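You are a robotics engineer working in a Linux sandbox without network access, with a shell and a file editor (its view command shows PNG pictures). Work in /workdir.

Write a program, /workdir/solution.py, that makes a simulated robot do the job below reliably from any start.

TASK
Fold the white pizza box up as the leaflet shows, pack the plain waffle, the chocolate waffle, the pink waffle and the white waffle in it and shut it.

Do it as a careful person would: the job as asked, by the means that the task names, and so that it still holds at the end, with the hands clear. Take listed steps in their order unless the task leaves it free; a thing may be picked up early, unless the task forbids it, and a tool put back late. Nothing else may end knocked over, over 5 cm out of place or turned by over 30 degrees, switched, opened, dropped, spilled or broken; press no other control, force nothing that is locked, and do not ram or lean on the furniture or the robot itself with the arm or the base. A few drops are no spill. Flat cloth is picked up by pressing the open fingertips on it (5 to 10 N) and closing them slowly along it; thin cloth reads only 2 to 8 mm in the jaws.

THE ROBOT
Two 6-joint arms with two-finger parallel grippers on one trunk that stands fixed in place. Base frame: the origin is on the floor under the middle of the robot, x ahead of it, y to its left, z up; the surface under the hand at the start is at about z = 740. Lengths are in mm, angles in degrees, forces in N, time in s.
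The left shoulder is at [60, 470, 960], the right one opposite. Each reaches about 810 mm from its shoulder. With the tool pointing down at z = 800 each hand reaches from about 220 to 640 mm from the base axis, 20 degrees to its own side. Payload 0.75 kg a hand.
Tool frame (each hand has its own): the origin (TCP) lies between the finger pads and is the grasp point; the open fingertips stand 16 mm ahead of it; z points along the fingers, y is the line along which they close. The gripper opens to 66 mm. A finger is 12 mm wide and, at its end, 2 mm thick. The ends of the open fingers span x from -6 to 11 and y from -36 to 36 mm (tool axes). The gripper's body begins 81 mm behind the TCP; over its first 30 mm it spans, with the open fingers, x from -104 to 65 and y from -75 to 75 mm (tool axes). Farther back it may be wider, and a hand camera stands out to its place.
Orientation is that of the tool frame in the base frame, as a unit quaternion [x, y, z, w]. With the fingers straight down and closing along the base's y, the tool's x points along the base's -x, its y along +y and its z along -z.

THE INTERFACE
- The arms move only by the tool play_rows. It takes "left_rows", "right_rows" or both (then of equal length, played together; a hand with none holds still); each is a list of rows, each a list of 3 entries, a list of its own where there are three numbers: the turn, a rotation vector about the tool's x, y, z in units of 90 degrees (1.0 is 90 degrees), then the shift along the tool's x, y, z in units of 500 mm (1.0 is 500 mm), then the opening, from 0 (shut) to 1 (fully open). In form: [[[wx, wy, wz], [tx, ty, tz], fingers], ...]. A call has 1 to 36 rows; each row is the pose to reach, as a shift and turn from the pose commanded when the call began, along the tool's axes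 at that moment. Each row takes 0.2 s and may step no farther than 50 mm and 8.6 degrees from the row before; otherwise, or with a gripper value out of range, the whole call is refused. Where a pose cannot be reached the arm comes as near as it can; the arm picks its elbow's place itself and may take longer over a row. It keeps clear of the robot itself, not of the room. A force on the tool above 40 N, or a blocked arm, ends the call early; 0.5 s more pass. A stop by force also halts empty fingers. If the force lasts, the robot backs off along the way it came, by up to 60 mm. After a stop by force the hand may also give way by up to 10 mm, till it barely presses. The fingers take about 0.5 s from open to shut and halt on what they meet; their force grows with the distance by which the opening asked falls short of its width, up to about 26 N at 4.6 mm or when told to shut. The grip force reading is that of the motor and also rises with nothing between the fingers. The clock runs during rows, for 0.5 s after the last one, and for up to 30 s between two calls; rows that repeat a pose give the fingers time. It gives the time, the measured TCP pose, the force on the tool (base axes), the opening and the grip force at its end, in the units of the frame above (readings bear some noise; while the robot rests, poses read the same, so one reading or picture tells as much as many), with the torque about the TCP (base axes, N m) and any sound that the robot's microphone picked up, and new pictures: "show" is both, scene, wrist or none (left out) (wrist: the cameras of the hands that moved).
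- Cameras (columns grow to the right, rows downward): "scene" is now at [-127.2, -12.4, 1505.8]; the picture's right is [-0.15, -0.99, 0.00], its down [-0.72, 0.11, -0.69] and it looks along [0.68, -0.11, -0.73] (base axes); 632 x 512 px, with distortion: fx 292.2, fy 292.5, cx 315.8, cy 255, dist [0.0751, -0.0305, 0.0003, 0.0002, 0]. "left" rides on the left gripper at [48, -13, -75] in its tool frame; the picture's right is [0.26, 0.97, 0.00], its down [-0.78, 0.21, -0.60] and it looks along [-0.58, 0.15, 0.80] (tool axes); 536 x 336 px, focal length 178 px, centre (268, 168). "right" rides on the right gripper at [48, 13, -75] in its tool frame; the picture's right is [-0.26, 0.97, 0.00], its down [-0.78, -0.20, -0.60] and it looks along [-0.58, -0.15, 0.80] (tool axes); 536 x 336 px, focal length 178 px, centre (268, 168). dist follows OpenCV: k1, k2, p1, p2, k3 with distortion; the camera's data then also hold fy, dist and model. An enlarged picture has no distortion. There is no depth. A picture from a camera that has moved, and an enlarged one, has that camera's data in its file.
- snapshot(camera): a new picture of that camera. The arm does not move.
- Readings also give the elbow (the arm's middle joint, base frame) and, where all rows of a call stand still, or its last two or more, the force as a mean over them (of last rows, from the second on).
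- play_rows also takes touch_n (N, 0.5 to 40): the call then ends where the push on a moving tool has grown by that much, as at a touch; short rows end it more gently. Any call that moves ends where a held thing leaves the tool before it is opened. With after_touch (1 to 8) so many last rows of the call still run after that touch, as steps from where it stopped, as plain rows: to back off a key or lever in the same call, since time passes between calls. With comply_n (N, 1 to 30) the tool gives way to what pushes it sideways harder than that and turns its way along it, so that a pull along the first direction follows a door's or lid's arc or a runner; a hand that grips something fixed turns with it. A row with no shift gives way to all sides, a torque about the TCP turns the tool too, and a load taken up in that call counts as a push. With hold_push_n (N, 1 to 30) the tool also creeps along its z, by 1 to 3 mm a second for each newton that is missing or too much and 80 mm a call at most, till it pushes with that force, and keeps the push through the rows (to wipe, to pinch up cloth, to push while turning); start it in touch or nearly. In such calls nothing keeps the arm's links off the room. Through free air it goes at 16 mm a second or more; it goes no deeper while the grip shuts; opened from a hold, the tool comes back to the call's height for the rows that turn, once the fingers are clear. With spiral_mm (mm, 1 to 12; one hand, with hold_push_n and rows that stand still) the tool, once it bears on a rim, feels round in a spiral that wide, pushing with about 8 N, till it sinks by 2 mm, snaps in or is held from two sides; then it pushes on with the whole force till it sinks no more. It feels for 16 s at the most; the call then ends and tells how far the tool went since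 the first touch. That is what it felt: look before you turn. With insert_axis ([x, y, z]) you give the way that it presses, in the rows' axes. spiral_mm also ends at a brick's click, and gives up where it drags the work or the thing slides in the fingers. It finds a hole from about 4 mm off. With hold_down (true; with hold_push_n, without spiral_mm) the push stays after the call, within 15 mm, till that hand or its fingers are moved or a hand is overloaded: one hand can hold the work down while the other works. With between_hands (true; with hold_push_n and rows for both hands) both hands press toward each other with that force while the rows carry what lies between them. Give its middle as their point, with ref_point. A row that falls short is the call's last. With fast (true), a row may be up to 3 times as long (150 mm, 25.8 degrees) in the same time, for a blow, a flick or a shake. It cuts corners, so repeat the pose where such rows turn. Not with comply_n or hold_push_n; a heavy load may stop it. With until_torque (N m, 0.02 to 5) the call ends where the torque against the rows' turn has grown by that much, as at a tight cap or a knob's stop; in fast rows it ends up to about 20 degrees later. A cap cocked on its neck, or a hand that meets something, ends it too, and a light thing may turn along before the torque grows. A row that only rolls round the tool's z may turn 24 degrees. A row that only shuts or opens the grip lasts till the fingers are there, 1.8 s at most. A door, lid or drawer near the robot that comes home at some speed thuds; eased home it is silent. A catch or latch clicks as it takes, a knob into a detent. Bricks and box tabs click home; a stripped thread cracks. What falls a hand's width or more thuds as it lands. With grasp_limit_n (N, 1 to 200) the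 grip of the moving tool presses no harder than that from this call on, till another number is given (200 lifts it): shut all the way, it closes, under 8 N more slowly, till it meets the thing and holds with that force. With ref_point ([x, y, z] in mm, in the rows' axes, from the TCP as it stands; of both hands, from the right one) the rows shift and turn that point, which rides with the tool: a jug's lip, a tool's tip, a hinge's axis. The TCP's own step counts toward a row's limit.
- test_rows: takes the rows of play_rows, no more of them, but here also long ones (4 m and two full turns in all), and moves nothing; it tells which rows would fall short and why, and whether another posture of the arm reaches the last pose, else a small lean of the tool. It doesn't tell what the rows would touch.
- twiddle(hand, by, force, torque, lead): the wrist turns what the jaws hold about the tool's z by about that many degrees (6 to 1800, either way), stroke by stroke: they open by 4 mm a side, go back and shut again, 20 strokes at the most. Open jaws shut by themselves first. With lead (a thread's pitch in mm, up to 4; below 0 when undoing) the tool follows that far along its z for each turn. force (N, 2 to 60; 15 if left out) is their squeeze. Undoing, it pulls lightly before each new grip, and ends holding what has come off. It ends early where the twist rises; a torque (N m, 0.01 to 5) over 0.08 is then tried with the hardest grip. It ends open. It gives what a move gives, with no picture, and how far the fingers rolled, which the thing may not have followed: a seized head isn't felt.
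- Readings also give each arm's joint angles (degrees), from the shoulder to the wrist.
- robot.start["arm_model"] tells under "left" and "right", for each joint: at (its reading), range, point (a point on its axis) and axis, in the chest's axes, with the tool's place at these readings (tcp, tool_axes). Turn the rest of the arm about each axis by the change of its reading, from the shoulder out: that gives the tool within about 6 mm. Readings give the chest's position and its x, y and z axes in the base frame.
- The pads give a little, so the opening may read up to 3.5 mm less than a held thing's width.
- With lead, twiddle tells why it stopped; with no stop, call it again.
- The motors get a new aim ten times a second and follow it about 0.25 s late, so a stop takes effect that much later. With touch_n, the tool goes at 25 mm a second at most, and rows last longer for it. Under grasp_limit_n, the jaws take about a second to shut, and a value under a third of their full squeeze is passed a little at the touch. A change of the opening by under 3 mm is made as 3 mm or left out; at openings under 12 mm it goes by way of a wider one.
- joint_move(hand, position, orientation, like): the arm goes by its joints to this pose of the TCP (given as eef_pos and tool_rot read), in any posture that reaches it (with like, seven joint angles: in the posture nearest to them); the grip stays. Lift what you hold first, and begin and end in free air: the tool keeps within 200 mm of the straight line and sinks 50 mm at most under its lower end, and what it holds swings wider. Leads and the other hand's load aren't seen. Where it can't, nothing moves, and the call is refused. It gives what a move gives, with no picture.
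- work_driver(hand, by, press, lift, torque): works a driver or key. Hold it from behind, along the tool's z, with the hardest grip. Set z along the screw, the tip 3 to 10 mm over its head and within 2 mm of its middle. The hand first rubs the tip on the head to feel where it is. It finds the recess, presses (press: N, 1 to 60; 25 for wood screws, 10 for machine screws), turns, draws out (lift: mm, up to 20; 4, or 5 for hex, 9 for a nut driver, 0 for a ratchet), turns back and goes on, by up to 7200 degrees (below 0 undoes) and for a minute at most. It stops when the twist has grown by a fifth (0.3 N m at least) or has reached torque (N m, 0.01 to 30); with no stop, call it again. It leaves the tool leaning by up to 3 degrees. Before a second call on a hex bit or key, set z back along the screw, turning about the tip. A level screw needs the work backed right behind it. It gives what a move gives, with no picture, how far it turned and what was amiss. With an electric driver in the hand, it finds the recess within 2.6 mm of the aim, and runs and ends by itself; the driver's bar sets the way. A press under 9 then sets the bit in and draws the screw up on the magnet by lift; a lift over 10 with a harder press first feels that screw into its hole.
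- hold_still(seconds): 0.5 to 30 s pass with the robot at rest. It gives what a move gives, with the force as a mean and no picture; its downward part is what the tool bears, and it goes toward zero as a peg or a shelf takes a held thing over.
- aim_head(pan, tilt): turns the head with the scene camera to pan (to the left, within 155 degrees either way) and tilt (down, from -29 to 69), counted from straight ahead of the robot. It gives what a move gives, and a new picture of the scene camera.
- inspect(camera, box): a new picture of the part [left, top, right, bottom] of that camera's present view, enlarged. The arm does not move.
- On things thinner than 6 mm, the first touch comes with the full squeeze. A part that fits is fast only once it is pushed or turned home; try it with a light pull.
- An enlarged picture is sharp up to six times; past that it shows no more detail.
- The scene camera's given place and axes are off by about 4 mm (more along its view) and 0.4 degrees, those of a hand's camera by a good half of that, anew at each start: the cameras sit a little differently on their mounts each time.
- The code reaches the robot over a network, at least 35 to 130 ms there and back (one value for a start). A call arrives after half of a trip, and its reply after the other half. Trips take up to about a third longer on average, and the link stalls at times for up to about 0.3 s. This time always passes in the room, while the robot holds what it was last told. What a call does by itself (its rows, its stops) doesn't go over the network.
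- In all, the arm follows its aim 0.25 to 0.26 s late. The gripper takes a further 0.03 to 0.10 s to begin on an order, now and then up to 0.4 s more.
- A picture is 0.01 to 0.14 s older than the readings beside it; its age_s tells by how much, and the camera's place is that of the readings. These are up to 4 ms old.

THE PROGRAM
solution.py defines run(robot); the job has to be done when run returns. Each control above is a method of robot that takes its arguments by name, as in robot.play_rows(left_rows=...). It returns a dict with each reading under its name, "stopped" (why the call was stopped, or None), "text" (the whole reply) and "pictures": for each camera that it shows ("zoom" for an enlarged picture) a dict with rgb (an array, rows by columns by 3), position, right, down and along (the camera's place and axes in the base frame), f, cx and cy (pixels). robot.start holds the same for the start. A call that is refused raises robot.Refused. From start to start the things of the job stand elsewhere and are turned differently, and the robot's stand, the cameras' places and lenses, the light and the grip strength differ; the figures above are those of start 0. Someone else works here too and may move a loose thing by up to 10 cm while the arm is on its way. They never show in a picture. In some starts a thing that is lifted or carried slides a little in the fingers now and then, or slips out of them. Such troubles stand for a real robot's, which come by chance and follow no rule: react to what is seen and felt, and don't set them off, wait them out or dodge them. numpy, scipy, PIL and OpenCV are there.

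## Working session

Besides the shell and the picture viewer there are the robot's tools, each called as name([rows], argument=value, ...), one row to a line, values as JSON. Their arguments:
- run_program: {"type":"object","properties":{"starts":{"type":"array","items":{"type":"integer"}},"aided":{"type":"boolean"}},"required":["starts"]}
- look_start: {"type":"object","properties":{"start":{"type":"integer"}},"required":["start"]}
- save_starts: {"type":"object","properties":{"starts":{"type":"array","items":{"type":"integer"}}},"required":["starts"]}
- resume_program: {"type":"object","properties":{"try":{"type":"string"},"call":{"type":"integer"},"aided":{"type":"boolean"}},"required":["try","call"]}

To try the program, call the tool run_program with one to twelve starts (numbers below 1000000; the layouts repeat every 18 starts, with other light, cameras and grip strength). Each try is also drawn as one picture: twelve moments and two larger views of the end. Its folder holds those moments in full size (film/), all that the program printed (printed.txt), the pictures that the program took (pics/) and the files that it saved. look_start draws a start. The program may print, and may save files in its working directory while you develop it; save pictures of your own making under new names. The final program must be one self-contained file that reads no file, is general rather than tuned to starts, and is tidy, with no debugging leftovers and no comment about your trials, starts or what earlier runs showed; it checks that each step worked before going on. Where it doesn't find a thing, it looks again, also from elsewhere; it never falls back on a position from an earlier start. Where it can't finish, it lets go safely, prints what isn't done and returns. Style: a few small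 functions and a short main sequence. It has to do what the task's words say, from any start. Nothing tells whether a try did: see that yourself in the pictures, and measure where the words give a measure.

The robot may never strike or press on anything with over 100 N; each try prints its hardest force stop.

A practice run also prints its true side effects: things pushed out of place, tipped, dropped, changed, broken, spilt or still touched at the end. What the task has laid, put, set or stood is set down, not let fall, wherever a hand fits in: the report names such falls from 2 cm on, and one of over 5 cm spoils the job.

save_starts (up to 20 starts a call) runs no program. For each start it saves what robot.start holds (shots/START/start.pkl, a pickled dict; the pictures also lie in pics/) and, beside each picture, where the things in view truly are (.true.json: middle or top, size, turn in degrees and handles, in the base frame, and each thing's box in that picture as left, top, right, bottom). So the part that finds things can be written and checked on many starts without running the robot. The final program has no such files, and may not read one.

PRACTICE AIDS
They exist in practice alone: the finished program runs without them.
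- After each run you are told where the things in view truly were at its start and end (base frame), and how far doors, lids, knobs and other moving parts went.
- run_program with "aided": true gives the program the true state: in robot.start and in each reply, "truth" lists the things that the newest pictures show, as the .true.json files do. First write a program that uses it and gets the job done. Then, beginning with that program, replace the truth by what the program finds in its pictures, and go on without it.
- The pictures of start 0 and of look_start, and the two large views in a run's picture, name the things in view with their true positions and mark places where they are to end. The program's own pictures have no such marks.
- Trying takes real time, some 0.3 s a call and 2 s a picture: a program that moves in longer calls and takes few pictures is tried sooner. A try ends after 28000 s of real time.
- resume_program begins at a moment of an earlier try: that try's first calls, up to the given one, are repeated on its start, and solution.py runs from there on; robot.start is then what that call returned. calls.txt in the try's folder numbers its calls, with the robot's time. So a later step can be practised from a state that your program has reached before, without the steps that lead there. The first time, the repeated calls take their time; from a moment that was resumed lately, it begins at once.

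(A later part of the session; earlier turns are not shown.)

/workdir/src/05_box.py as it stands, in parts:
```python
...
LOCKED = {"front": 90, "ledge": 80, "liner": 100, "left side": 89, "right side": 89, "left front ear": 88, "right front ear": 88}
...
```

```bash
cd /workdir; cat src/05_*.py src/06_*.py src/07_*.py
```

```text
# ---------------------------------------------------------------- the box as hinged panels

def mirrored(half):
    return half + [(-x, y) for x, y in half[::-1]]


# name: the panel it hangs on, a point of the crease, the way out from the crease, and the corners on the flat blank
PANELS = {
    "floor": (None, (0, 79), (0, -1), mirrored([(106.5, -79), (106.5, 79)])),
    "front": ("floor", (0, -79), (0, -1), mirrored([(108, -129), (108, -79)])),
    "ledge": ("front", (0, -129), (0, -1), mirrored([(104, -135.5), (104, -129)])),
    "liner": ("ledge", (0, -135.5), (0, -1), mirrored([(101.5, -183.5), (104, -135.5)])),
    "back": ("floor", (0, 79), (0, 1), mirrored([(107, 79), (107, 129.3)])),
    "lid": ("back", (0, 129.3), (0, 1), mirrored([(102.4, 129.3), (102.4, 277.2)])),
    "flap": ("lid", (0, 277.2), (0, 1), mirrored([(97.5, 277.2), (86, 317.8)])),
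}
for hand, s in (("right ", 1), ("left ", -1)):
    for name, parent, crease, outward, corners in (
            ("side", "floor", (106.5, 0), (1, 0), [(106.5, -75.7), (157, -75.7), (157, 75.7), (106.5, 75.7)]),
            ("front ear", hand + "side", (125, -75.7), (0, -1),
             [(110, -75.7), (110, -135.4), (145, -135.4), (155, -115.4), (155, -75.7)]),
            ("back ear", hand + "side", (125, 75.7), (0, 1), [(110, 75.7), (155, 75.7), (155, 113), (145, 133), (110, 133)]),
            ("wing", "lid", (102.4, 218), (1, 0),
             [(102.4, 136), (110, 137), (120, 143), (132, 158), (144.5, 182), (144.5, 254), (102.4, 270)])):
        PANELS[hand + name] = (parent, (s * crease[0], crease[1]), (s * outward[0], outward[1]),
                               [(s * x, y) for x, y in corners[::s]])
LOCKED = {"front": 90, "ledge": 80, "liner": 100, "left side": 89, "right side": 89, "left front ear": 88, "right front ear": 88}


class Box:
    """Where the box stands (x, y, yaw) and how far each panel is folded; the floor's fold is its tilt off the table."""

    def __init__(self, pose, **folds):
        self.pose = vec(*pose)
        self.folds = dict.fromkeys(PANELS, 0.0) | folds

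    def frame(self, name="floor"):
        """The turn and shift that take a panel from the flat blank to where it is."""
        if name is None:
            return turn(UP, self.pose[2]), vec(*self.pose[:2], TABLE)
        parent, crease, outward, _ = PANELS[name]
        (R, t), pivot = self.frame(parent), vec(*crease, CARD / 2)
        fold = turn((outward[1], -outward[0], 0), self.folds[name])
        return R @ fold, t + R @ (pivot - fold @ pivot)

    def point(self, points, name="floor"):
        R, t = self.frame(name)
        return np.asarray(points, float) @ R.T + t

    def way(self, direction, name="floor"):
        return self.frame(name)[0] @ direction

    def crease(self, name, along=0):
        """A point of a panel's crease, the way out along the unfolded panel, and the way that it folds."""
        parent, at, outward, _ = PANELS[name]
        out, up = self.way(vec(*outward, 0), parent), self.way(UP, parent)
        return self.point((*at, CARD / 2), parent) + along * np.cross(out, up), out, up

    def rims(self):
        return np.concatenate([self.point(RIMS[name][0][::3], name) for name in PANELS])

    def folded(self, **folds):
        return Box(self.pose, **self.folds | folds)

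    def locked(self):
        return self.folds["ledge"] == LOCKED["ledge"]

    def on_lid(self):
        """The box tipped back until its lid lies flat."""
        return self.folded(floor=self.folds["back"], lid=0)

    def rests(self):
        """The ways that the box may lie."""
        return [self.folded(floor=0)] + [self.on_lid()] * int(15 < self.folds["back"] < 60)

    def changed(self, names, by):
        """The box shifted and turned by the first three numbers, the named panels folded on by the others."""
        return Box(self.pose + by[:3], **self.folds | {name: self.folds[name] + d for name, d in zip(names, by[3:])})

    def pale(self, eye, rays):
        """Which rays from the eye end on a face of the card, not on a cut edge, in a slot or beside the box."""
        nearest, pale = np.full(len(rays), np.inf), np.zeros(len(rays), bool)
        for name, (normals, bounds, covered) in SOLIDS.items():
            R, t = self.frame(name)
            start, ways = R.T @ (eye - t), rays @ R
            rate = ways @ normals.T + 1e-12
            meet = (bounds - normals @ start) / rate
            entry = np.where(rate < 0, meet, -np.inf)
            depth = entry.max(1)
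            hit = (depth < np.where(rate > 0, meet, np.inf).min(1)) & (depth < nearest) & (depth > 0)
            x, y, _ = (start + depth[:, None] * ways).T
            slot = (name == "floor") & (np.abs(np.abs(x) - 59) < 18) & (np.abs(y + 72.35) < 2.35)
            nearest[hit], pale[hit] = depth[hit], (covered[entry.argmax(1)] & ~slot)[hit]
        return pale


def solid(name):
    """The planes that bound a panel, and which of them are covered with paper."""
    corners = np.array(PANELS[name][3], float)
    sides = np.roll(corners, -1, 0) - corners
    outward = unit(sides[:, ::-1] * (1, -1))
    joined = [any(cv2.pointPolygonTest(np.float32(other[3]), tuple(point), False) > 0 for other in PANELS.values())
              for point in corners + sides / 2 + outward]
    return (np.vstack([np.column_stack([outward, np.zeros(len(corners))]), UP, -UP]),
            np.r_[(outward * corners).sum(1), CARD, 0], np.array(joined + [True, True]))


def both_rims(name):
    """Points on the rims of both faces of a panel, and the directions along the rims."""
    parts = [rim(np.array(PANELS[name][3], float))] + [rim(slot, 3) for slot in SLOTS if name == "floor"]
    points, along, _ = map(np.concatenate, zip(*parts))
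    return np.vstack([points, points - CARD * UP]), np.vstack([along, along])


SOLIDS = {name: solid(name) for name in PANELS}
RIMS = {name: both_rims(name) for name in PANELS}


def outline(view, box, names=PANELS):
    """The rim points where pale card should end in the picture: panel by panel, and their pixels and ways out."""
    owner = np.concatenate([[name] * len(RIMS[name][0]) for name in names])
    flat = np.concatenate([RIMS[name][0] for name in names])
    points = np.concatenate([box.point(RIMS[name][0], name) for name in names])
    along = np.concatenate([RIMS[name][1] @ box.frame(name)[0].T for name in names])
    rays = points - view.place
    aside = np.cross(along, unit(rays))
    before, beyond = (box.pale(view.place, rays + step * unit(aside)) for step in (-0.4, 0.4))
    at, across = view.normals(points, along, np.where(before[:, None], aside, -aside))
    past_robot = view.place[0] + rays[:, 0] / rays[:, 2] * (PLATFORM[1] - view.place[2]) > PLATFORM[0] + 8
    keep = (before != beyond) & view.shows(at) & (np.linalg.norm(aside, axis=1) > 0.3) & past_robot
    return owner[keep], flat[keep], at[keep], across[keep]


def contrast(view, at, across, span=1.5):
    fall = sample(view.paleness, at - span * across) - sample(view.paleness, at + span * across)
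    return np.clip(fall / 0.2, 0, 1)


def placed_on(box, owner, flat):
    points = np.empty_like(flat)
    for name in set(owner):
        points[owner == name] = box.point(flat[owner == name], name)
    return points


def riders(name):
    """A panel and all that hang on it."""
    return [name] + [far for near, panel in PANELS.items() if panel[0] == name for far in riders(near)]


def scan_folds(view, box, guesses, inertia=0):
    """The guess at some folds, the first of them nearest the floor, under which their edges are best seen."""
    def support(guess):
        _, _, at, across = outline(view, box.folded(**guess), riders(next(iter(guess))))
        return (contrast(view, at, across) - 0.3).sum() - inertia * sum(abs(guess[name] - box.folds[name]) for name in guess)
    return max(guesses, key=support)


def scan_pose(view, box, shift, yaw):
    """The pose within these bounds at which the box's edges are best seen."""
    owner, flat, at, across = outline(view, box)
    points = (placed_on(box, owner, flat) - (*box.pose[:2], 0))[::3]
    shifts = np.array([(x, y, 0) for x, y in product(np.arange(-shift, shift + 1, 4.0), repeat=2)])

    def support(by):
        moved = points @ turn(UP, by).T + (*box.pose[:2], 0) + shifts[:, None]
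        scores = contrast(view, view.pixel(moved), across[::3] @ turn(UP, by)[:2, :2], 3.5).sum(1)
        return scores.max(), (*shifts[scores.argmax(), :2], by)
    return box.pose + max(map(support, np.arange(-yaw, yaw + 0.1, 1.5)))[1]


def fit_box(view, box, names, reaches):
    """The box that best lies on the picture's edges if these panels may move, and the share of its edges seen there."""
    guess = box
    for reach in reaches:
        owner, flat, at, across = outline(view, box)
        found, ok = view.edges(at, across, reach, view.paleness)
        if ok.sum() < 20:
            return box, 0
        so_far = np.array([box.folds[name] - guess.folds[name] for name in names])

        def residuals(by):
            points = placed_on(box.changed(names, by), owner[ok], flat[ok])
            return np.r_[misses(view, points, found[ok], across[ok]), (by[3:] + so_far) / 6]
        fit = least_squares(residuals, np.zeros(3 + len(names)), loss="soft_l1" if reach > 3 else "cauchy", f_scale=0.6,
                            max_nfev=8)
        box = box.changed(names, fit.x)
    return box, (np.abs(fit.fun[:ok.sum()]) < 1.2).sum() / len(at)


def recognised(view, box, guesses, shift, yaw):
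    """The box as the picture shows it, within these bounds of its last pose, and the share of its edges that agree."""
    seen, _ = fit_box(view, Box(scan_pose(view, box, shift, yaw), **box.folds), (), (5, 3))
    if box.folds["floor"]:
        seen.folds |= scan_folds(view, seen, [{"floor": angle, "back": angle} for angle in range(16, 60, 2)])
    if guesses:
        seen.folds |= scan_folds(view, seen, guesses)
    settled = ["ledge", "lid", *(LOCKED if seen.locked() else ())]    # these change only with a guess
    bent = [name for name, (parent, *_) in PANELS.items()
            if name not in settled and (abs(seen.folds[name]) > 3 or seen.folds.get(parent, 0) > 20)]
    for name in bent:
        span = 30 if "ear" in name and seen.folds[name] < 30 else 15
        seen.folds |= scan_folds(view, seen, [{name: seen.folds[name] + by} for by in range(-span, span + 1, 3)], 0.15)
    return fit_box(view, seen, bent, (2.5, 2))


def sighting(rig, box, guesses, shift, yaw):
    view = rig.zoom(np.vstack([each.rims() for each in box.rests() + [box.folded(**guess) for guess in guesses]]), 12 + shift / 2)
    return max((recognised(view, rest, guesses, shift, yaw) for rest in box.rests()), key=lambda seen: seen[1])


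def look(rig, box, guesses=()):
    """Brings the box up to date from a picture; the guesses are for panels that have just been moved."""
    park(rig)
    best = lambda *sightings: max(sightings, key=lambda seen: seen[1])
    seen, share = sighting(rig, box, guesses, 16, 6)
    if share < 0.75:
        seen, share = best((seen, share), sighting(rig, seen, guesses, 8, 3))
    for viewpoint in VIEWPOINTS:
        if share < 0.6:
            rig.face(*viewpoint)
            seen, share = best((seen, share), sighting(rig, sighting(rig, box, guesses, 140, 36)[0], guesses, 8, 3))
    if share < 0.5:
        raise Trouble("the box cannot be made out")
    box.pose, box.folds = seen.pose, seen.folds
    rig.ceiling = max(rest.rims()[:, 2].max() for rest in box.rests()) + 25


# ---------------------------------------------------------------- measuring the robot against the blank

VIEWPOINTS = [(0.0, 55.0), (-18.0, 48.0), (18.0, 62.0)]
SIGHTS = [(-110, 120, 10, 0, 0), (110, 110, 25, 20, 45), (0, 150, 15, -30, -50),
          (-60, 100, 30, 35, -80), (70, 100, 25, -35, 80), (20, 130, 5, 0, 20)]
LIKELY_ERROR = np.r_[[3.0] * 6, [8.0] * 3, [0.4] * 3, [2.5] * 3, [0.3] * 3]


def park(rig):
    for arm in rig.arms:
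        place = vec(290, -400 * arm.side, 1010)
        if np.linalg.norm(arm.aim[0] - place) > 1:
            rig.jump(arm, place, leaning(15 * arm.side, 10))


def fingers_in(view):
    """Where the dark fingers hide the picture of a hand's camera."""
    dark = (cv2.GaussianBlur(view.rgb, (0, 0), 1).max(2) < 0.42 * np.percentile(view.rgb, 90)).astype(np.uint8)
    dark[:100] = 0
    return cv2.dilate(cv2.morphologyEx(dark, cv2.MORPH_OPEN, np.ones((7, 7))), np.ones((13, 13)))


def sighted_rim(view, pose, span):
    """The blank's edges as found by a camera that may be turned by `span` from its given axes."""
    edge, hidden = rim_at(pose), fingers_in(view)
    at, across = view.normals(*edge)
    near = view.shows(at, -20)
    rays = (edge[0][near] - view.place) @ view.axes
    grid = np.stack(np.meshgrid(*[np.arange(-span, span + 0.1)] * 3), -1).reshape(-1, 3)
    turned = rays @ spin(grid)
    at = turned[..., :2] / np.maximum(turned[..., 2:], 1) * view.focal + view.centre
    light = gaussian_filter(view.light, 1.3)
    drop = np.clip(sample(light, at - 2.5 * across[near]) - sample(light, at + 2.5 * across[near]), -0.3, 0.3)
    nudge = np.r_[0, 0, 0, view.axes @ grid[(drop * view.shows(at) * (sample(hidden, at) == 0)).sum(1).argmax()]]
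    for reach in (7, 4, 2.5, 2):
        at, across = view.nudged(nudge).normals(*edge)
        found, ok = view.edges(at, across, reach)
        ok &= sample(hidden, at) == 0
        seen = edge[0][ok], found[ok], across[ok]
        fit = least_squares(lambda n: np.r_[misses(view.nudged(n), *seen), n * ([0.03] * 3 + [0.1] * 3)], nudge,
                            loss="cauchy", f_scale=max(0.4, reach / 5))
        nudge = fit.x
    return seen, (np.abs(fit.fun) < 0.8).sum()


def fit_arm(arm, sights):
    """Sets the arm's error to what best explains its pictures; gives the share of edge points that agree."""
    def residuals(error, scale):
        off = np.concatenate([misses(arm.camera(view, q, error), *seen) for view, q, seen in sights])
        return np.r_[np.sign(off) * scale * np.sqrt(np.log1p((off / scale) ** 2)), 0.5 * error / LIKELY_ERROR]
    for scale in (3, 0.5):
        fit = least_squares(residuals, arm.error, x_scale=LIKELY_ERROR, args=(scale,), max_nfev=30)
        arm.error = fit.x
    return np.mean(np.abs(fit.fun) < 0.56)


def show_blank(rig, arm, pose, aside, height, lean, swing, roll):
    """A picture of the blank from the hand's camera, and the motor angles that go with it."""
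    p = placed(pose, (0, 66, height)) + (-70, aside - 40 * arm.side, 0)
    R = leaning(bearing(p - arm.shoulder) + swing, lean, roll)
    while arm.joints(p, R) is None or arm.joints(p, R)[2] < 50:
        p[:2] += 20 * unit(arm.shoulder - p)[:2]
    rig.jump(arm, p, R)
    rig.call("hold_still", seconds=0.5)
    return rig.glance(arm), arm.q


def calibrate(arm, pose, shots):
    """Tells whether one error of the arm explains all its pictures of the blank."""
    for span in (7, 4, 1):
        matches = [(view, q, *sighted_rim(arm.camera(view, q), pose, span)) for view, q in shots]
        sights = [match[:3] for match in matches if match[3] > 60]
        if len(sights) < 4:
            return False
        agreement = fit_arm(arm, sights)
    return agreement > 0.75


def fit_head(view, pose):
    """The blank's pose and the camera's nudge that best explain a picture, and the share of the outline that agrees."""
    best = np.r_[pose, np.zeros(6)]
    for reach in (5, 3, 2):
        at, across = view.nudged(best[3:]).normals(*rim_at(best[:3]))
        found, ok = view.edges(at, across, reach)
        fit = least_squares(lambda v: np.r_[misses(view.nudged(v[3:]), placed(v[:3], BLANK_RIM[0][ok]), found[ok], across[ok]),
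                                            v[3:] * ([0.25] * 3 + [3] * 3)], best, loss="cauchy", f_scale=reach / 5)
        best = fit.x
    return best[:3], best[3:], (np.abs(fit.fun[:-6]) < 1.2).sum() / len(at)


def survey(rig):
    """Finds the flat blank, and corrects the scene camera by the blank's known size."""
    for viewpoint in VIEWPOINTS:
        rig.face(*viewpoint)
        pose = fit_rim(rig.scene, rough_blank(rig.scene), (3, 2))
        view = rig.zoom(rim_at(pose)[0])
        pose, nudge, share = fit_head(view, fit_rim(view, pose, (8, 4, 2)))
        if share > 0.6:
            rig.head_error = nudge.reshape(2, 3) @ rig.scene.axes
            return Box(pose)
    raise Trouble("the flat box cannot be found")


def set_up(rig):
    """Finds the box and measures both arms against it, again if it was moved meanwhile."""
    park(rig)
    box = survey(rig)
    rig.white = np.median(rig.scene.from_above(*(c + np.arange(-40.0, 40) for c in box.pose[:2]), TABLE + CARD), (0, 1))
    look(rig, box)
    for arm in rig.arms:
        for varied in (1, -1, 0.6, -0.6):
            before, arm.error = box.pose, np.zeros(18)
            shots = [show_blank(rig, arm, before, aside * varied, *rest) for aside, *rest in SIGHTS]
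            look(rig, box)
            if np.abs(box.pose - before).max() < 1.5 and calibrate(arm, before, shots):
                break
        else:
            raise Trouble(f"the {arm.name} arm cannot be measured")
    return box


# ---------------------------------------------------------------- choosing how a hand comes at its work

HAND = np.array([(0, 52, -97, 24), (0, -52, -97, 24), (0, 0, -105, 38), (-72, 0, -100, 34),
                 (46, 0, -92, 22), (-30, 0, -140, 40), (0, 0, -150, 40), (0, 0, -200, 42)], float)
SLANTS = [vec(x, y, 1) for x, y in product(np.tan(np.radians(np.arange(-44, 45, 11))), repeat=2) if np.hypot(x, y) < 1.1]


def bulk(arm, q, p, R, width=0, push=None):
    """The hand and the forearm as balls (x, y, z, radius)."""
    upper = turn(UP, arm.side * q[0]) @ turn(Y, q[1])
    elbow, wrist = arm.shoulder + upper @ vec(60, 0, 300), p - 200 * R[:, 2]
    hand = np.vstack([HAND, (0, width / 2, -55, 28), (0, -width / 2, -55, 28)])
    forearm = [(*(wrist + t * (elbow - wrist)), 40) for t in (0.2, 0.4, 0.6)]
    return np.vstack([np.column_stack([p + hand[:, :3] @ R.T, hand[:, 3]]), forearm])


def bulk_along(arm, poses):
    return np.vstack([bulk(arm, arm.joints(*pose[:2]), *pose[:2]) for pose in poses])


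def gap(balls, others):
    return (np.linalg.norm(balls[:, None, :3] - others[:, :3], axis=2) - balls[:, 3:] - others[:, 3]).min()


def awkwardness(arm, poses, card=None, other=None, room=18):
    """How hard the poses are on the arm, and how near they bring it to the robot, the table, the card and the other arm."""
    joints = [arm.joints(p, R) for p, R, *_ in poses]
    if any(q is None for q in joints):
        return np.inf
    low, high = np.min(joints, 0), np.abs(joints).max(0)
    balls = np.vstack([bulk(arm, q, *pose[:2]) for pose, q in zip(poses, joints)])
    asked = np.vstack([bulk(arm, q, *arm.motor_pose(q), *pose[2:]) for pose, q in zip(poses, joints)])
    spare = (np.linalg.norm(np.maximum(asked[:, [0, 2]] - PLATFORM, 0), axis=1) - asked[:, 3]).min() - room - arm.caution
    height = balls[:, 2] - balls[:, 3] - TABLE
    wanting = [3 * (22 - low[4]), 62 - low[2], high[5] - 130, high[3] - 90, high[4] - 105,
               -4 * spare, -20 * (spare + 8), 4 * (15 - height.min())]
    if card is not None:
        offsets = (balls[:, None, :3] - card) ** 2
        astray = offsets[..., :2].sum(2).min(1) > 60 ** 2    # beside the box other things may lie
        wanting += [3 * (8 - (np.sqrt(offsets.sum(2).min(1)) - balls[:, 3]).min()), 3 * (40 - height[astray].min(initial=40))]
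    if other is not None:
        wanting.append(2 * (35 - gap(balls, other)))
    return np.maximum(wanting, 0).sum()


def cheapest(options):
    """Of options (cost, ...), the one that costs least."""
    return min(options, key=lambda option: option[0])


def feasible(option):
    if option[0] > 200:
        raise Trouble("there is no way for the hand to get there")
    return option[1:]


def easiest(choices, cost):
    return feasible(cheapest((cost(*choice), *choice) for choice in choices))


def tip_at(point, R):
    """The pose with the shut fingertips at a point, or as low as they come over the card there."""
    return vec(*point[:2], max(point[2], TABLE + CARD + droop(R))) - R @ fingertip(), R


def approach(arm, box, points, behind=None, other=None, room=18):
    """The cost and the poses of the shut hand along points, leaning by the vectors `behind` (degrees) if it can."""
    card, each = box.rims(), np.arange(len(points))
    keys = np.unique(np.linspace(0, each[-1], 4).round().astype(int))

    def cost(k, slant, closing):
        upright = 0.25 * np.degrees(np.arccos(unit(slant)[2]))
        back = 0 if behind is None else sum(max(0, np.linalg.norm(b) - np.degrees(np.arctan(slant @ unit(b))))
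                                           for b in behind[k] if b.any())
        return upright + back + awkwardness(arm, [tip_at(points[k], attitude(-slant, closing))], card, other, room)

    def course(closing):
        chosen = np.array([min(SLANTS, key=lambda slant: cost(k, slant, closing)) for k in keys])
        slants = np.column_stack([np.interp(each, keys, part) for part in chosen.T])
        return (max(cost(k, slants[k], closing) for k in each),
                [tip_at(point, attitude(-slant, closing)) for point, slant in zip(points, slants)])
    return cheapest(course(box.way(d, None)) for d in (X, -X, Y, -Y))


def pin(arm, box, points, other):
    """The cost and the pose of pressing shut fingertips on one of these points, out of the other arm's way."""
    options = [approach(arm, box, [point], other=other, room=36) for point in points]
    return cheapest((cost + 3 * k, poses[0]) for k, (cost, poses) in enumerate(options))
```

```bash
cd /workdir; cat src/10_*.py src/11_*.py src/12_*.py dev/wrap.py tr.sh
```

```text
# ---------------------------------------------------------------- raising and shutting the lid

# steps; back wall, lid; the fingertip's distance from the lid's crease
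RAISE = course_of([(0, 14, 8, 118), (2, 25, 14, 118), (6, 42, 24, 118), (9, 60, 24, 90), (13, 88, 20, 70)])
LOWER = course_of([(0, 14, 0, 118), (3, 32, 0, 118), (6, 44, 24, 118), (9, 58, 26, 85), (12, 72, 28, 60), (15, 89, 35, 62),
                   (20, 90, 65, 62)])
# steps; lid, flap; the lean of the hand; its opening
TUCK = course_of([(0, 64, 45, 35, 38), (3, 66, 76, 35, 38), (9, 69, 108, 35, 38), (12, 73, 114, 35, 37), (18, 79, 110, 35, 36),
                  (21, 80, 70, 22, 44), (24, 85, 42, 14, 49), (27, 92, 22, 10, 52)])
AJAR = [{"back": back, "lid": lid} for back in range(0, 91, 6) for lid in range(0, 96, 8) if lid < back + 16]
SHUT = {"back": 88, "lid": 92, "flap": 88}


def hands_at(rig, box):
    """The arm on the side of the front wall, and the arm behind the lid."""
    return rig.arms if box.way(Y)[1] < 0 else rig.arms[::-1]


def from_behind(arm, box, course):
    """The poses in which shut fingertips push the back wall and the lid through a course."""
    def poses(aside, roll):
        for back, lid, reach in course:
            c, s = polar(max(back + lid, 60))
            point = Box(box.pose, back=back, lid=lid).point((0, 277.2, -1.5), "lid") - (147.9 - reach) * box.way(vec(0, c, s))
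            yield tip_at(point, turn(box.way(Y), aside) @ leaning(box.pose[2] - 90, 46, roll))
    return list(poses(*easiest(product(range(-30, 31, 10), (-90, 90)),
                               lambda *c: abs(c[0]) / 2 + awkwardness(arm, list(poses(*c))[::2]))))


def swing_up(rig, box):
    """One hand tips the tray by its front wall, so that the other gets under the lid and swings it up."""
    holder, arm = hands_at(rig, box)
    grip = lambda aside, finger: (box.point((0, -76, 40)), turn(box.way(Y), aside) @ attitude(-UP, finger * box.way(Y)))
    p, R = grip(*easiest(product(range(-30, 31, 10), (-1, 1)), lambda *c: abs(c[0]) + awkwardness(holder, [grip(*c)])))
    path = from_behind(arm, box, RAISE)
    come_down(rig, holder, p, R, 40)
    rig.grip(holder, 0)
    if not 5 < holder.width < 12:
        raise Trouble("the front wall is not between the fingers")
    come_down(rig, arm, path[0][0] + 80 * box.way(Y), path[0][1], 0)
    edge, tilt = box.point((0, -80.5, 0)), turn(box.way(X), 17)
    rig.move(holder, (edge + tilt @ (p - edge) + 2 * UP, tilt @ R), (), pace=3)
    rig.move(arm, path[0], (), pace=12)
    rig.move(holder, (p, R, None, -4 * UP), (), pace=3)
    rig.move(arm, *path, pace=14)
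    rig.move(arm, *path[:5:-1], (path[3][0] + 80 * box.way(Y),), pace=20)
    rise(rig, arm)
    rig.move(holder, (None, None, None, FREE))
    rig.grip(holder, 30)
    rise(rig, holder)


def raise_lid(rig, box):
    achieve(rig, box, "raise the back wall", lambda: box.folds["back"] > 22, lambda _: swing_up(rig, box), AJAR)


def tuck_lid(rig, box):
    """One hand lowers the lid and then backs the box, while the other tucks the flap in behind the front wall."""
    front, rear = hands_at(rig, box)

    def tucking(aside, finger):
        for lid, flap, lean, width in TUCK:
            stage = Box(box.pose, back=88, lid=lid, flap=flap)
            R = turn(box.way(Y), aside) @ turn(box.way(X), lean) @ attitude(-UP, -finger * box.way(Y))
            push = stage.way(UP, "flap") * 0.13 * max(flap - 60, 0) * (lean == 35)
            yield stage.point((0, 302.2, -0.5), "flap") - R @ fingertip(finger, width), R, width, push
    stance = easiest(product(range(-30, 31, 10), (-1, 1)), lambda *c: abs(c[0]) + awkwardness(front, list(tucking(*c))[::3]))
    tuck = list(tucking(*stance))
    lower = from_behind(rear, box, LOWER[int(np.clip((box.folds["back"] - 18) / 6, 0, 2)):])
    come_down(rig, front, *tip_at(box.point((0, -76.5, 54.5)), tuck[0][1]), 0)
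    press(rig, front, 5)
    come_down(rig, rear, lower[0][0] + 50 * box.way(Y), lower[0][1], 0, 80)
    rig.move(rear, lower[0], pace=14)
    carry(rig, {rear: [(*pose, 0, FREE) for pose in lower]}, 4)
    rig.move(front, (None, None, None, FREE), (front.aim[0] + box.way(vec(0, -40, 25)),),
             (tuck[0][0] + box.way(vec(0, -30, 15)), None, tuck[0][2]), tuck[0], pace=15)
    carry(rig, {front: tuck[:4]})
    stop, R = tip_at(box.point((0, 83, 38)), lower[-1][1])
    rig.move(rear, (tip_at(box.point((0, 45, 95)), R)[0], None, None, FREE), (stop + box.way(vec(0, 20, 35)),),
             (stop + 14 * box.way(Y),), (stop,), (), pace=10)
    carry(rig, {front: tuck[3:], rear: [(stop, R, 0, -box.way(Y) * (push @ box.way(Y))) for *_, push in tuck[3:]]})
    rig.move(rear, (stop + 25 * box.way(Y), None, None, FREE))
    rise(rig, rear)
    rise(rig, front)


def shut(rig, box):
    def act(_):
        tuck_lid(rig, box)
        box.folds |= SHUT
    achieve(rig, box, "shut the lid", lambda: box.folds["back"] > 80 and box.folds["back"] + box.folds["lid"] > 177,
            act, [guess | {"flap": box.folds["flap"]} for guess in AJAR] + [SHUT])


# ---------------------------------------------------------------- finding and packing the waffles

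WAFFLE = vec(76, 52, 21)
BOARD = TABLE + 10
KINDS = ("plain", "chocolate", "pink", "white")
BERTHS = [(44, 38), (-44, 38), (44, -26), (-44, -26)]


def grid_pattern(yaw, cell):
    """A waffle's top from above: its ribs count for it and its pockets against it."""
    span = np.arange(-46, 46 + cell / 2, cell)
    u, v, _ = np.moveaxis(np.stack(np.broadcast_arrays(span[:, None], span, 0), -1) @ turn(UP, yaw), -1, 0)
    top = (np.abs(u) < 37) & (np.abs(v) < 25)
    pattern = -np.clip(3 * np.minimum(np.cos(2 * np.pi * u / 14.3), np.cos(2 * np.pi * v / 15.8)) + 0.8, -1, 1)
    return ((pattern - pattern[top].mean()) * top).astype(np.float32)


def kind_of(colour):
    red, green, blue = colour
    if red < 0.4:
        return "chocolate"
    return "plain" if blue < 0.6 * green else "pink" if green < 0.8 * red else "white"


def waffles_in(view, middle, reach, z, cell=2.0, yaws=np.arange(0, 180, 4)):
    """The waffles whose tops lie at height z within reach of a point: (match, pose, colour), the best first."""
    xs, ys = (np.arange(c - r - 46, c + r + 46 + cell / 2, cell) for c, r in zip(middle, reach))
    rgb = view.from_above(xs, ys, z).astype(np.float32)
    light = np.log(rgb.sum(2) + 20)
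    light -= cv2.GaussianBlur(light, (0, 0), 7 / cell)
    light /= np.sqrt(cv2.GaussianBlur(light ** 2, (0, 0), 7 / cell) + 0.08 ** 2)
    patterns = [grid_pattern(yaw, cell) for yaw in yaws]
    scores = np.array([cv2.matchTemplate(light, each / np.abs(each).sum(), cv2.TM_CCORR) for each in patterns])
    best, half, found = scores.max(0), len(patterns[0]) // 2, []
    while len(found) < len(KINDS) and best.max() > 0.25:
        row, column = np.unravel_index(best.argmax(), best.shape)
        k = scores[:, row, column].argmax()
        ribs = rgb[row:row + 2 * half + 1, column:column + 2 * half + 1][patterns[k] > 0.3]
        found.append((best.max(), vec(xs[row + half], ys[column + half], yaws[k]), np.median(ribs, 0)))
        cv2.circle(best, (int(column), int(row)), int(45 / cell), 0, -1)
    return found


def find_waffles(rig):
    """The poses of the waffles, in the order of the task."""
    park(rig)
    for viewpoint in [None] + VIEWPOINTS[::-1]:
        if viewpoint:
            rig.face(*viewpoint)
        view = rig.zoom([(x, y, BOARD) for x in (220, 820) for y in (-430, 30)], 0)
        found = [each for each in waffles_in(view, (520, -200), (300, 230), BOARD + 17) if each[0] > 0.55]
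        if len(found) == len(KINDS):
            break
    return [pose for _, pose, _ in sorted(found, key=lambda each: KINDS.index(kind_of(each[2] / rig.white)))]


def sight_waffle(rig, arm, pose, tops, least):
    """The waffle's pose and the height of its top as the hand's camera sees them, or None if it is not there."""
    view, yaws = rig.glance(arm), pose[2] + np.arange(-8, 9)
    seen = [(*found[:2], top) for top in tops for found in waffles_in(view, pose[:2], (10, 10), top - 2.5, 1.0, yaws)[:1]]
    match, pose, top = max(seen, key=lambda each: each[0], default=(0, None, None))
    return (pose, top) if match > least else None


def over_waffle(pose, top, hand):
    """The pose in which a hand, turned so against the waffle, has its fingertips halfway down the waffle's sides."""
    R = turn(UP, pose[2]) @ hand
    return vec(*pose[:2], top - 11) - R @ fingertip(), R


def plan_packing(arm, box, pose, berth):
    """The cost of packing a waffle, how the hand is to be turned against it, and the pose and the top that it is to get."""
    card, goal = box.rims(), box.point((*berth, CARD + WAFFLE[2] + 1.5))

    def cost(hand, flip):
        pick, put = over_waffle(pose, BOARD + WAFFLE[2], hand), over_waffle(vec(*goal[:2], box.pose[2] + flip), goal[2], hand)
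        outward = max(0, -put[1][:, 2] @ box.way(Y) * np.sign(berth[1]))
        return (awkwardness(arm, [pick, (pick[0] + 35 * UP, pick[1])]) + awkwardness(arm, [put], card) + 200 * abs(hand[1, 2])
                + 50 * abs(hand[0, 2]) + 300 * outward + 10 * (pick[1][1, 0] > 0))
    hands = [turn(X, tilt) @ turn(Y, lean) @ attitude(-UP, finger * Y)
             for tilt, lean, finger in product(range(-16, 17, 4), range(-20, 21, 10), (-1, 1))]
    least, hand, flip = cheapest((cost(*choice), *choice) for choice in product(hands, (0, 180)))
    return least, hand, vec(*goal[:2], box.pose[2] + flip), goal[2]


def draw_nearer(rig, pose, depth):
    """Draws a waffle that lies too far off toward the arm, with the fingertips resting lightly on it."""
    arm, top = rig.right, vec(*pose[:2], BOARD + WAFFLE[2])
    inward = unit((arm.shoulder - top) * (1, 1, 0))
    R = leaning(bearing(-inward), 42)
    p, _ = tip_at(top + 14 * inward + (droop(R) - depth) * UP, R)
    come_down(rig, arm, p, R, 0)
    rig.move(arm, (p + 10 * inward,), pace=3)
    rig.move(arm, (p + 110 * inward,), pace=8)
    rise(rig, arm)


def pack_one(rig, pose, hand, goal, top):
    """Carries a waffle to a berth in the box, with a grip too light to dent it."""
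    arm = rig.right
    p, R = over_waffle(pose, BOARD + WAFFLE[2], hand)
    rig.jump(arm, arm.above(p, R, 90, 0), R)
    rig.move(arm, (None, None, OPEN), (p + 35 * UP,), (), (), pace=10)
    seen = sight_waffle(rig, arm, pose, (BOARD + WAFFLE[2], TABLE + WAFFLE[2]), 0.7)
    if seen is None:
        raise Trouble("the waffle is not where it was seen")
    p, R = over_waffle(*seen, hand)
    rig.move(arm, (p + 22 * UP, R), (p + 3 * UP,), pace=6)
    rig.move(arm, (p,), (), pace=2)
    rig.grip(arm, 0, 3)
    rig.call("hold_still", seconds=1)
    if not 36 < arm.width < 58:
        raise Trouble("the waffle is not between the fingers")
    put, level = over_waffle(goal, top, hand)
    rig.move(arm, (p + 6 * UP,), (arm.above(p, R, put[2] + 62 - p[2], 0),), (put + 62 * UP, level), (), pace=15)
    seen = sight_waffle(rig, arm, goal, [top + 62], 0.45)
    if seen is not None:
        put[:2] -= (seen[0] - goal)[:2]
    rig.move(arm, (put + 62 * UP,), (put + 4 * UP,), pace=8)
    rig.move(arm, (put,), (), pace=2)
    rig.grip(arm, 58)
    rig.move(arm, (put + 15 * UP,), pace=5)
    rise(rig, arm)


def pack(rig, box):
    waffles, depths = [], cycle((3, 4.5, 6))

    def where(pose):
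        return (box.frame()[0].T @ vec(*(pose - box.pose)[:2], 0))[:2]

    def outside():
        return [pose for pose in waffles if (np.abs(where(pose)) > (85, 60)).any()]

    def packed():
        waffles[:] = find_waffles(rig)
        return len(waffles) == len(KINDS) and not outside()

    def next_one(_):
        berth = max(BERTHS, key=lambda berth: min([60] + [np.linalg.norm(where(pose) - berth) + 10 for pose in waffles]))
        for pose in outside():
            cost, *plan = plan_packing(rig.right, box, pose, berth)
            if cost < 200:
                return pack_one(rig, pose, *plan)
        for pose in sorted(outside(), key=lambda pose: pose[0])[:1]:
            draw_nearer(rig, pose, next(depths))
    achieve(rig, box, "pack all the waffles", packed, next_one, tries=14)


# ---------------------------------------------------------------- the job

def fold_tray(rig, box):
    """The sides, the four ears and the front wall."""
    hands = sorted(("left", "right"), key=lambda hand: plan_pinch(rig, box, f"{hand} side")[0]
                   + plan_sweep(rig, box, f"{hand} side")[0])
    for hand in hands:
        lift(rig, box, f"{hand} side")
        fold_in(rig, box, f"{hand} side")
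    for hand, end in product(hands[::-1], ("front", "back")):
        fold_in(rig, box, f"{hand} {end} ear")
    lock_front(rig, box)


def fold_lid(rig, box):
    """The back wall with the lid, then the wings and the flap, whose creases are broken while the lid still lies flat."""
    far, near = ("right wing", "left wing") if lid_is_left(box) else ("left wing", "right wing")
    for name in near, far, "flap":
        lift(rig, box, name)
    raise_lid(rig, box)
    for name in near, far, "flap":
        fold_in(rig, box, name)


def turn_to_waffles(rig, box):
    """Stands the box beside the waffles with its lid away from them."""
    if not lid_is_left(box):
        for goal in vec(*box.pose, 0), vec(345, 110, 270, 0), vec(345, 70, 0, 0):
            bring(rig, box, goal)
    bring(rig, box, vec(PACKING[0], max(PACKING[1], rig.clear + 95), 0, 0))


def run(robot):
    rig, undone = Rig(robot), ["folding the tray", "folding the lid", "packing the waffles", "shutting the box"]
    try:
        box = set_up(rig)
        rig.clear = max([pose[1] + 68 for pose in find_waffles(rig) if pose[0] < 570], default=-np.inf)
        fold_tray(rig, box)
        undone.pop(0)
        fold_lid(rig, box)
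        undone.pop(0)
        turn_to_waffles(rig, box)
        pack(rig, box)
        undone.pop(0)
        shut(rig, box)
    except Trouble as trouble:
        let_go(rig)
        print(f"Stopped: {trouble}. Not done: {', '.join(undone)}.")


# ======== DEBUG WRAPPER
import pickle, sys, traceback, time
np.set_printoptions(precision=1, suppress=True, linewidth=220)
TR = open('trace.txt', 'w'); D = dict(calls=0, t=0, depth=0, stage=0, reply={}, skip=None, known={}); NUM = []
def say(*a, out=False):
    print(*a, file=TR, flush=True)
    if out: print(*a)
NAMES = {'front wall': 'front', 'wall top': 'ledge', 'inner wall': 'liner', 'back wall': 'back', 'right lid wing': 'right wing', 'left lid wing': 'left wing', 'lid flap': 'flap'}
def short(k): return ''.join(w[0] for w in k.split()) if ' ' in k else k
def folded(folds, least=1.5): return ' '.join(f"{short(k)}={v:.0f}" for k, v in folds.items() if abs(v) > least)
def true_state(r):
    T = {t['name'].replace('white pizza box', '').strip(): t for t in r.get('truth', []) if 'pizza' in t['name']}
    return T.get(''), {NAMES.get(k, k): t['now'] for k, t in T.items() if 'now' in t}
_call = Rig.call
def _logged(self, control, **a):
    f = sys._getframe(1); who = []
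    while f and len(who) < 2:
        if f.f_code.co_name not in ('play', 'move', 'jump', 'grip', 'zoom', 'glance', '<lambda>', 'w', 'face', '_logged'): who.append(f.f_code.co_name)
        f = f.f_back
    try: r = _call(self, control, **a)
    except Trouble as e:
        say('   REFUSED', control, who, e); raise
    D['calls'] += 1; D['reply'] = r; D['t'] = r.get('t', D['t']); D['who'] = who
    NUM.append((D['calls'], control, who, {m.name: (m.q, m.error.copy(), m.aim, m.told) for m in self.arms}, {k: v for k, v in r.items() if k not in ('pictures', 'text', 'truth')}))
    b, now = true_state(r) if r.get('pictures') else (None, {})
    changed = ' '.join(f'{short(k)}={v:.0f}' for k, v in now.items() if abs(D['known'].get(k, 0) - v) > 1.5); D['known'].update(now)
    moved = [m for m in self.arms if m.name + '_rows' in a or a.get('hand') == m.name]
    say(f"      #{D['calls']} {D['t']:.0f}s {control[:5]} {'<'.join(who)}", *[f"{m.name[0].upper()} tip{m.tip()} F{m.force.round()} w{m.width}" for m in moved], 'TRUE ' + changed if changed else '')
    if r.get('stopped'): say(f"   STOP #{D['calls']} {who}", r['stopped'][:110])
    for line in r.get('text', '').split('\n'):
        if 'heard' in line or 'out of reach' in line: say(f"   TEXT #{D['calls']} {who}", line[:200])
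    return r
Rig.call = _logged
_feasible = feasible
def feasible(o):
    say('    cost', sys._getframe(1).f_code.co_name, sys._getframe(2).f_code.co_name, round(min(o[0], 999)), [c.name if isinstance(c, Arm) else c if np.isscalar(c) else '.' for c in o[1:]])
    return _feasible(o)
_sighting = sighting
def sighting(rig, box, guesses, shift, yaw):
    seen, share = _sighting(rig, box, guesses, shift, yaw); b, now = true_state(D['reply'])
    off = folded({k: seen.folds[k] - v for k, v in now.items() if k in seen.folds}, 4)
    if b: off = f"{vec(*(seen.pose[:2] - b['centre'][:2]), wrap(seen.pose[2] - b['yaw']))} {off}"
    say(f"  LOOK #{D['calls']} {'wide ' if shift > 50 else ''}{share:.2f} {seen.pose} {folded(seen.folds)} | off {off}")
    return seen, share
_let_go = let_go
def let_go(rig):
    e = sys.exc_info()[1]
    if e: say('  TROUBLE', type(e).__name__, str(e)[:120], '@', '>'.join(f.name for f in traceback.extract_tb(e.__traceback__)[1:] if f.name not in ('<lambda>', 'w'))[:90])
    _let_go(rig)
def mark(r): return (round(float(r.get('t', D['t'])), 2), [round(float(v), 2) for v in r['pictures']['zoom']['position']] if 'zoom' in r.get('pictures', {}) else None)
def save(rig, box):
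    pickle.dump(dict(pose=box.pose, folds=box.folds, rig={k: getattr(rig, k) for k in ('head_error', 'white', 'clicks', 'ceiling')}, mark=mark(D['reply']),
                     scene={k: v for k, v in rig.scene.__dict__.items() if k not in ('rgb', 'light', 'paleness')},
                     arms=[(a.error, a.told, a.aim, a.mount, a.q, a.width) for a in rig.arms], calls=D['calls'], waffles=D.get('waffles')), open(f"st{D['calls']}.pkl", 'wb'))
_achieve = achieve
def achieve(rig, box, goal, done, act, guesses=(), tries=4):
    n = [0]
    def w(tried):
        n[0] += 1; save(rig, box)
        say(f"STAGE {D['depth']}_{tried} call {D['calls']} t={D['t']:.0f} {goal}")
        if STOP_AT and STOP_AT in goal: raise SystemExit
        act(tried)
    D['depth'] += 1
    try: _achieve(rig, box, goal, done, w, guesses, tries)
    finally:
        D['depth'] -= 1
        if n[0] > 1: D.setdefault('retries', []).append(f"{' '.join(goal.replace('the ', '').split()[:4])} x{n[0]}")
_find = find_waffles
def find_waffles(rig):
    if D['skip']: D['skip'] = None; return D['waffles']
    found = _find(rig); D.setdefault('waffles', found); say('  WAFFLES', found); return found
_sight = sight_waffle
def sight_waffle(rig, arm, pose, tops, least):
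    seen = _sight(rig, arm, pose, tops, least); say('    sight', seen and (seen[0] - pose, seen[1])); return seen
_set_up, _run = set_up, run
def set_up(rig):
    S = D['skip']
    if not S: return _set_up(rig)
    rig.__dict__.update(S['rig']); rig.scene.__dict__.update(S['scene']); D['calls'] = S['calls']; D['waffles'] = S['waffles']
    for a, s in zip(rig.arms, S['arms']): a.error, a.told, a.aim, a.mount, a.q, a.width = s
    return Box(S['pose'], **S['folds'] | {k: 90 for k in PANELS if 'ear' in k and rig.clicks})
def run(robot):
    stand = robot
    if 'scene' not in robot.start['pictures']:
        import glob
        D['reply'] = robot.start
        m = mark(robot.start); q0 = Arm.__new__(Arm); J = np.r_[robot.start['left_joint angles'], robot.start['right_joint angles']][[0, 1, 3, 4, 5, 6, 7, 8, 10, 11, 12, 13]]
        far = lambda S: 0.1 * min(abs(S['mark'][0] - m[0]), 1) + (10 * np.abs(np.subtract(S['mark'][1], m[1])).max() if m[1] and S['mark'][1] else 0) + np.abs(np.r_[S['arms'][0][4], S['arms'][1][4]] - J).max()
        D['skip'] = min((S for S in (pickle.load(open(f, 'rb')) for f in sorted(glob.glob('/workdir/runs/*/st[0-9]*.pkl'))[::-1] if '_' not in f.split('/')[-1]) if 'mark' in S), key=far)
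        print('resumed', m, D['skip']['mark'], D['skip']['calls'], round(far(D['skip']), 1))
        assert far(D['skip']) < 1.5
        class Stand:
            start = pickle.load(open('/workdir/shots/16/start.pkl', 'rb'))
            def __getattr__(self, k): return getattr(robot, k)
        stand = Stand()
    try: _run(stand)
    except SystemExit: pass
    finally:
        pickle.dump(NUM, open('num.pkl', 'wb')); say(f"END t={D['t']:.0f} calls={D['calls']} retries={D.get('retries')}", out=True)
#!/bin/bash
grep -v "^      #" /workdir/runs/$1/trace.txt | cut -c1-${2:-190}
```

```bash
cd /workdir
ls runs | tail -20; grep -n "STAGE" runs/068_start40/trace.txt | tail -20; awk '/call 529/{f=1} f{print; n++} n>45{exit}' runs/068_start40/trace.txt | cut -c1-200
```

```text
062_start27
063_start27
064_start33
065_start33
066_start14
067_start14
067_start32
068_start36
068_start37
068_start39
068_start40
068_start42
068_start43
068_start45
068_start47
068_start48
068_start49
068_start50
068_start51
069_start50
241:STAGE 1_0 call 209 t=409 fold the left front ear
242:STAGE 2_0 call 209 t=409 move the box
284:STAGE 1_0 call 246 t=474 fold the left back ear
313:STAGE 1_0 call 272 t=520 lock the front wall
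314:STAGE 2_0 call 272 t=520 get the liner off the table
315:STAGE 3_0 call 272 t=520 move the box
344:STAGE 2_1 call 296 t=568 get the liner off the table
360:STAGE 2_0 call 309 t=596 move the box
447:STAGE 1_0 call 388 t=721 get the right wing off the table
448:STAGE 2_0 call 388 t=721 move the box
477:STAGE 1_0 call 412 t=771 get the left wing off the table
478:STAGE 2_0 call 412 t=771 move the box
507:STAGE 1_1 call 436 t=820 get the left wing off the table
523:STAGE 1_0 call 449 t=850 get the flap off the table
539:STAGE 1_1 call 462 t=880 get the flap off the table
555:STAGE 1_0 call 475 t=911 raise the back wall
578:STAGE 1_0 call 494 t=952 fold the right wing
579:STAGE 2_0 call 494 t=952 move the box
619:STAGE 1_1 call 529 t=1030 fold the right wing
620:STAGE 2_0 call 529 t=1030 get the right wing off the table
STAGE 1_1 call 529 t=1030 fold the right wing
STAGE 2_0 call 529 t=1030 get the right wing off the table
    cost pinch_up act 5 ['right', 0, -5, 1]
      #530 1036s joint come_down<pinch_up R tip[ 287.8 -153.9  949.2] F[-2. -4. -2.] w0.0 
      #531 1040s play_ come_down<pinch_up R tip[310.4 -96.1 751.4] F[1. 1. 2.] w58.5 
      #532 1041s play_ come_down<pinch_up R tip[311.1 -97.3 742.7] F[1. 0. 6.] w58.5 
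      #533 1043s play_ press<pinch_up R tip[311.2 -97.3 742.6] F[ 1.  2. 15.] w58.5 
      #534 1044s play_ press<pinch_up R tip[311.  -97.7 742.5] F[ 2.  4. 21.] w58.8 
      #535 1045s play_ press<pinch_up R tip[311.2 -97.7 742.5] F[ 3.  3. 30.] w58.8 
      #536 1046s play_ pinch_up<act R tip[314.1 -98.1 742.6] F[-6. -2. 24.] w51.8 
      #537 1052s play_ pinch_up<act R tip[314.2 -98.1 742.6] F[-4. -0. 28.] w51.5 
      #538 1055s play_ pinch_up<act R tip[ 320.3 -100.9  756.9] F[-8. -7. 18.] w37.2 
      #539 1058s play_ pinch_up<act R tip[310.8 -96.3 757.3] F[ 4.  5. -2.] w59.1 
      #540 1062s play_ rise<pinch_up R tip[ 295.1 -141.4  930.6] F[ 3.  6. -1.] w59.1 
      #541 1063s joint park<look R tip[ 292.7 -398.9  996.5] F[ 4.  1. -0.] w59.1 
      #542 1063s inspe sighting<sighting TRUE rw=28 lid=-2 flap=31 rbe=86 back=31 rs=90 lw=26 lbe=87
  LOOK #542 0.09 [443.3 113.8 185. ] floor=31 front=99 ledge=80 liner=109 back=47 flap=17 rs=85 rfe=84 rbe=89 rw=37 ls=91 lfe=101 lbe=87 lw=20 | off [-50.7 499.8  91. ] rw=9 flap=-14 back=16 rs=-5 lw=
      #543 1063s inspe sighting<sighting 
  LOOK #543 0.07 [439.4 107.  187.4] floor=32 front=102 ledge=80 liner=106 back=46 lid=2 flap=13 rs=85 rfe=84 rbe=89 rw=40 ls=91 lfe=107 lbe=87 lw=14 | off [-54.6 493.   93.4] rw=12 lid=4 flap=-18 bac
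      #544 1070s aim_h look<achieve 
      #545 1070s inspe sighting<sighting 
  LOOK #545 wide 0.30 [317.3  71.4 180. ] front=109 ledge=80 liner=106 back=32 lid=2 flap=24 rs=91 rfe=90 rbe=74 rw=42 ls=91 lfe=89 lbe=87 lw=33 | off [-175.7  457.4   86. ] rw=14 lid=4 flap=-7 rbe=-1
      #546 1070s inspe sighting<sighting 
  LOOK #546 0.25 [315.8  67.9 181. ] front=109 ledge=80 liner=106 back=32 lid=2 flap=24 rs=92 rfe=90 rbe=74 rw=37 ls=94 lfe=89 lbe=87 lw=33 | off [-177.2  453.9   87. ] rw=9 lid=4 flap=-7 rbe=-12 lw=7
      #547 1090s aim_h look<achieve 
      #548 1090s inspe sighting<sighting 
  LOOK #548 wide 0.27 [559.6  19.8 215.5] floor=32 front=100 ledge=80 liner=109 back=34 lid=-3 flap=35 rs=105 rfe=99 rbe=88 ls=86 lfe=104 lbe=87 lw=28 | off [ 66.6 405.8 120.5] rw=-28 rs=15
      #549 1090s inspe sighting<sighting 
  LOOK #549 0.18 [558.5  20.7 214.9] floor=34 front=104 ledge=80 liner=109 back=36 lid=-2 flap=36 rs=120 rfe=99 rbe=88 rw=20 ls=88 lfe=104 lbe=85 lw=34 | off [ 65.5 406.7 119.9] rw=-8 flap=6 back=5 rs
      #550 1109s aim_h look<achieve 
      #551 1109s inspe sighting<sighting 
  LOOK #551 wide 0.29 [314.  66. 194.] floor=19 front=97 ledge=80 liner=109 back=23 flap=23 rs=71 rfe=84 rbe=89 rw=29 ls=90 lfe=98 lbe=84 lw=50 | off [-179.  452.   99.] flap=-8 back=-9 rs=-18 lw=24
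      #552 1109s inspe sighting<sighting 
  LOOK #552 0.18 [308.7  62.6 193.9] floor=24 front=100 ledge=80 liner=109 back=25 flap=23 rs=71 rfe=84 rbe=89 rw=40 ls=96 lfe=98 lbe=84 lw=50 | off [-184.3  447.6   98.9] rw=12 flap=-8 back=-6 rs=-19
    cost sweep act 17 ['left', '.', '.']
      #553 1136s joint come_down<sweep R tip[ 401.5 -132.8  953.7] F[-6. -3. -2.] w59.1 
      #554 1141s play_ come_down<sweep R tip[432.4 -78.2 754. ] F[-3. -4.  1.] w0.0 
      #555 1142s play_ come_down<sweep R tip[432.  -78.4 746.8] F[-7. -3.  5.] w0.0 
      #556 1143s play_ press<sweep R tip[431.2 -80.3 744.2] F[-0.  1. 12.] w0.0 
      #557 1145s play_ press<sweep R tip[431.3 -80.3 744. ] F[ 6.  5. 19.] w0.0 
      #558 1146s play_ press<sweep R tip[431.3 -80.5 744. ] F[ 3.  4. 24.] w0.0 
      #559 1147s joint come_down<sweep L tip[267.7 -34.6 952.7] F[-2.  6.  1.] w0.0 
      #560 1152s play_ come_down<sweep L tip[283.7 -93.3 752. ] F[0. 2. 2.] w0.0 
      #561 1153s play_ come_down<sweep L tip[284.5 -95.3 744.9] F[-2.  6.  2.] w0.0 
      #562 1154s play_ carry<sweep L tip[299.9 -95.4 761.2] F[ 1. -4. -3.] w0.0 
      #563 1156s play_ carry<sweep L tip[312.  -93.8 768.4] F[ 1. -4. -3.] w0.0 
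```

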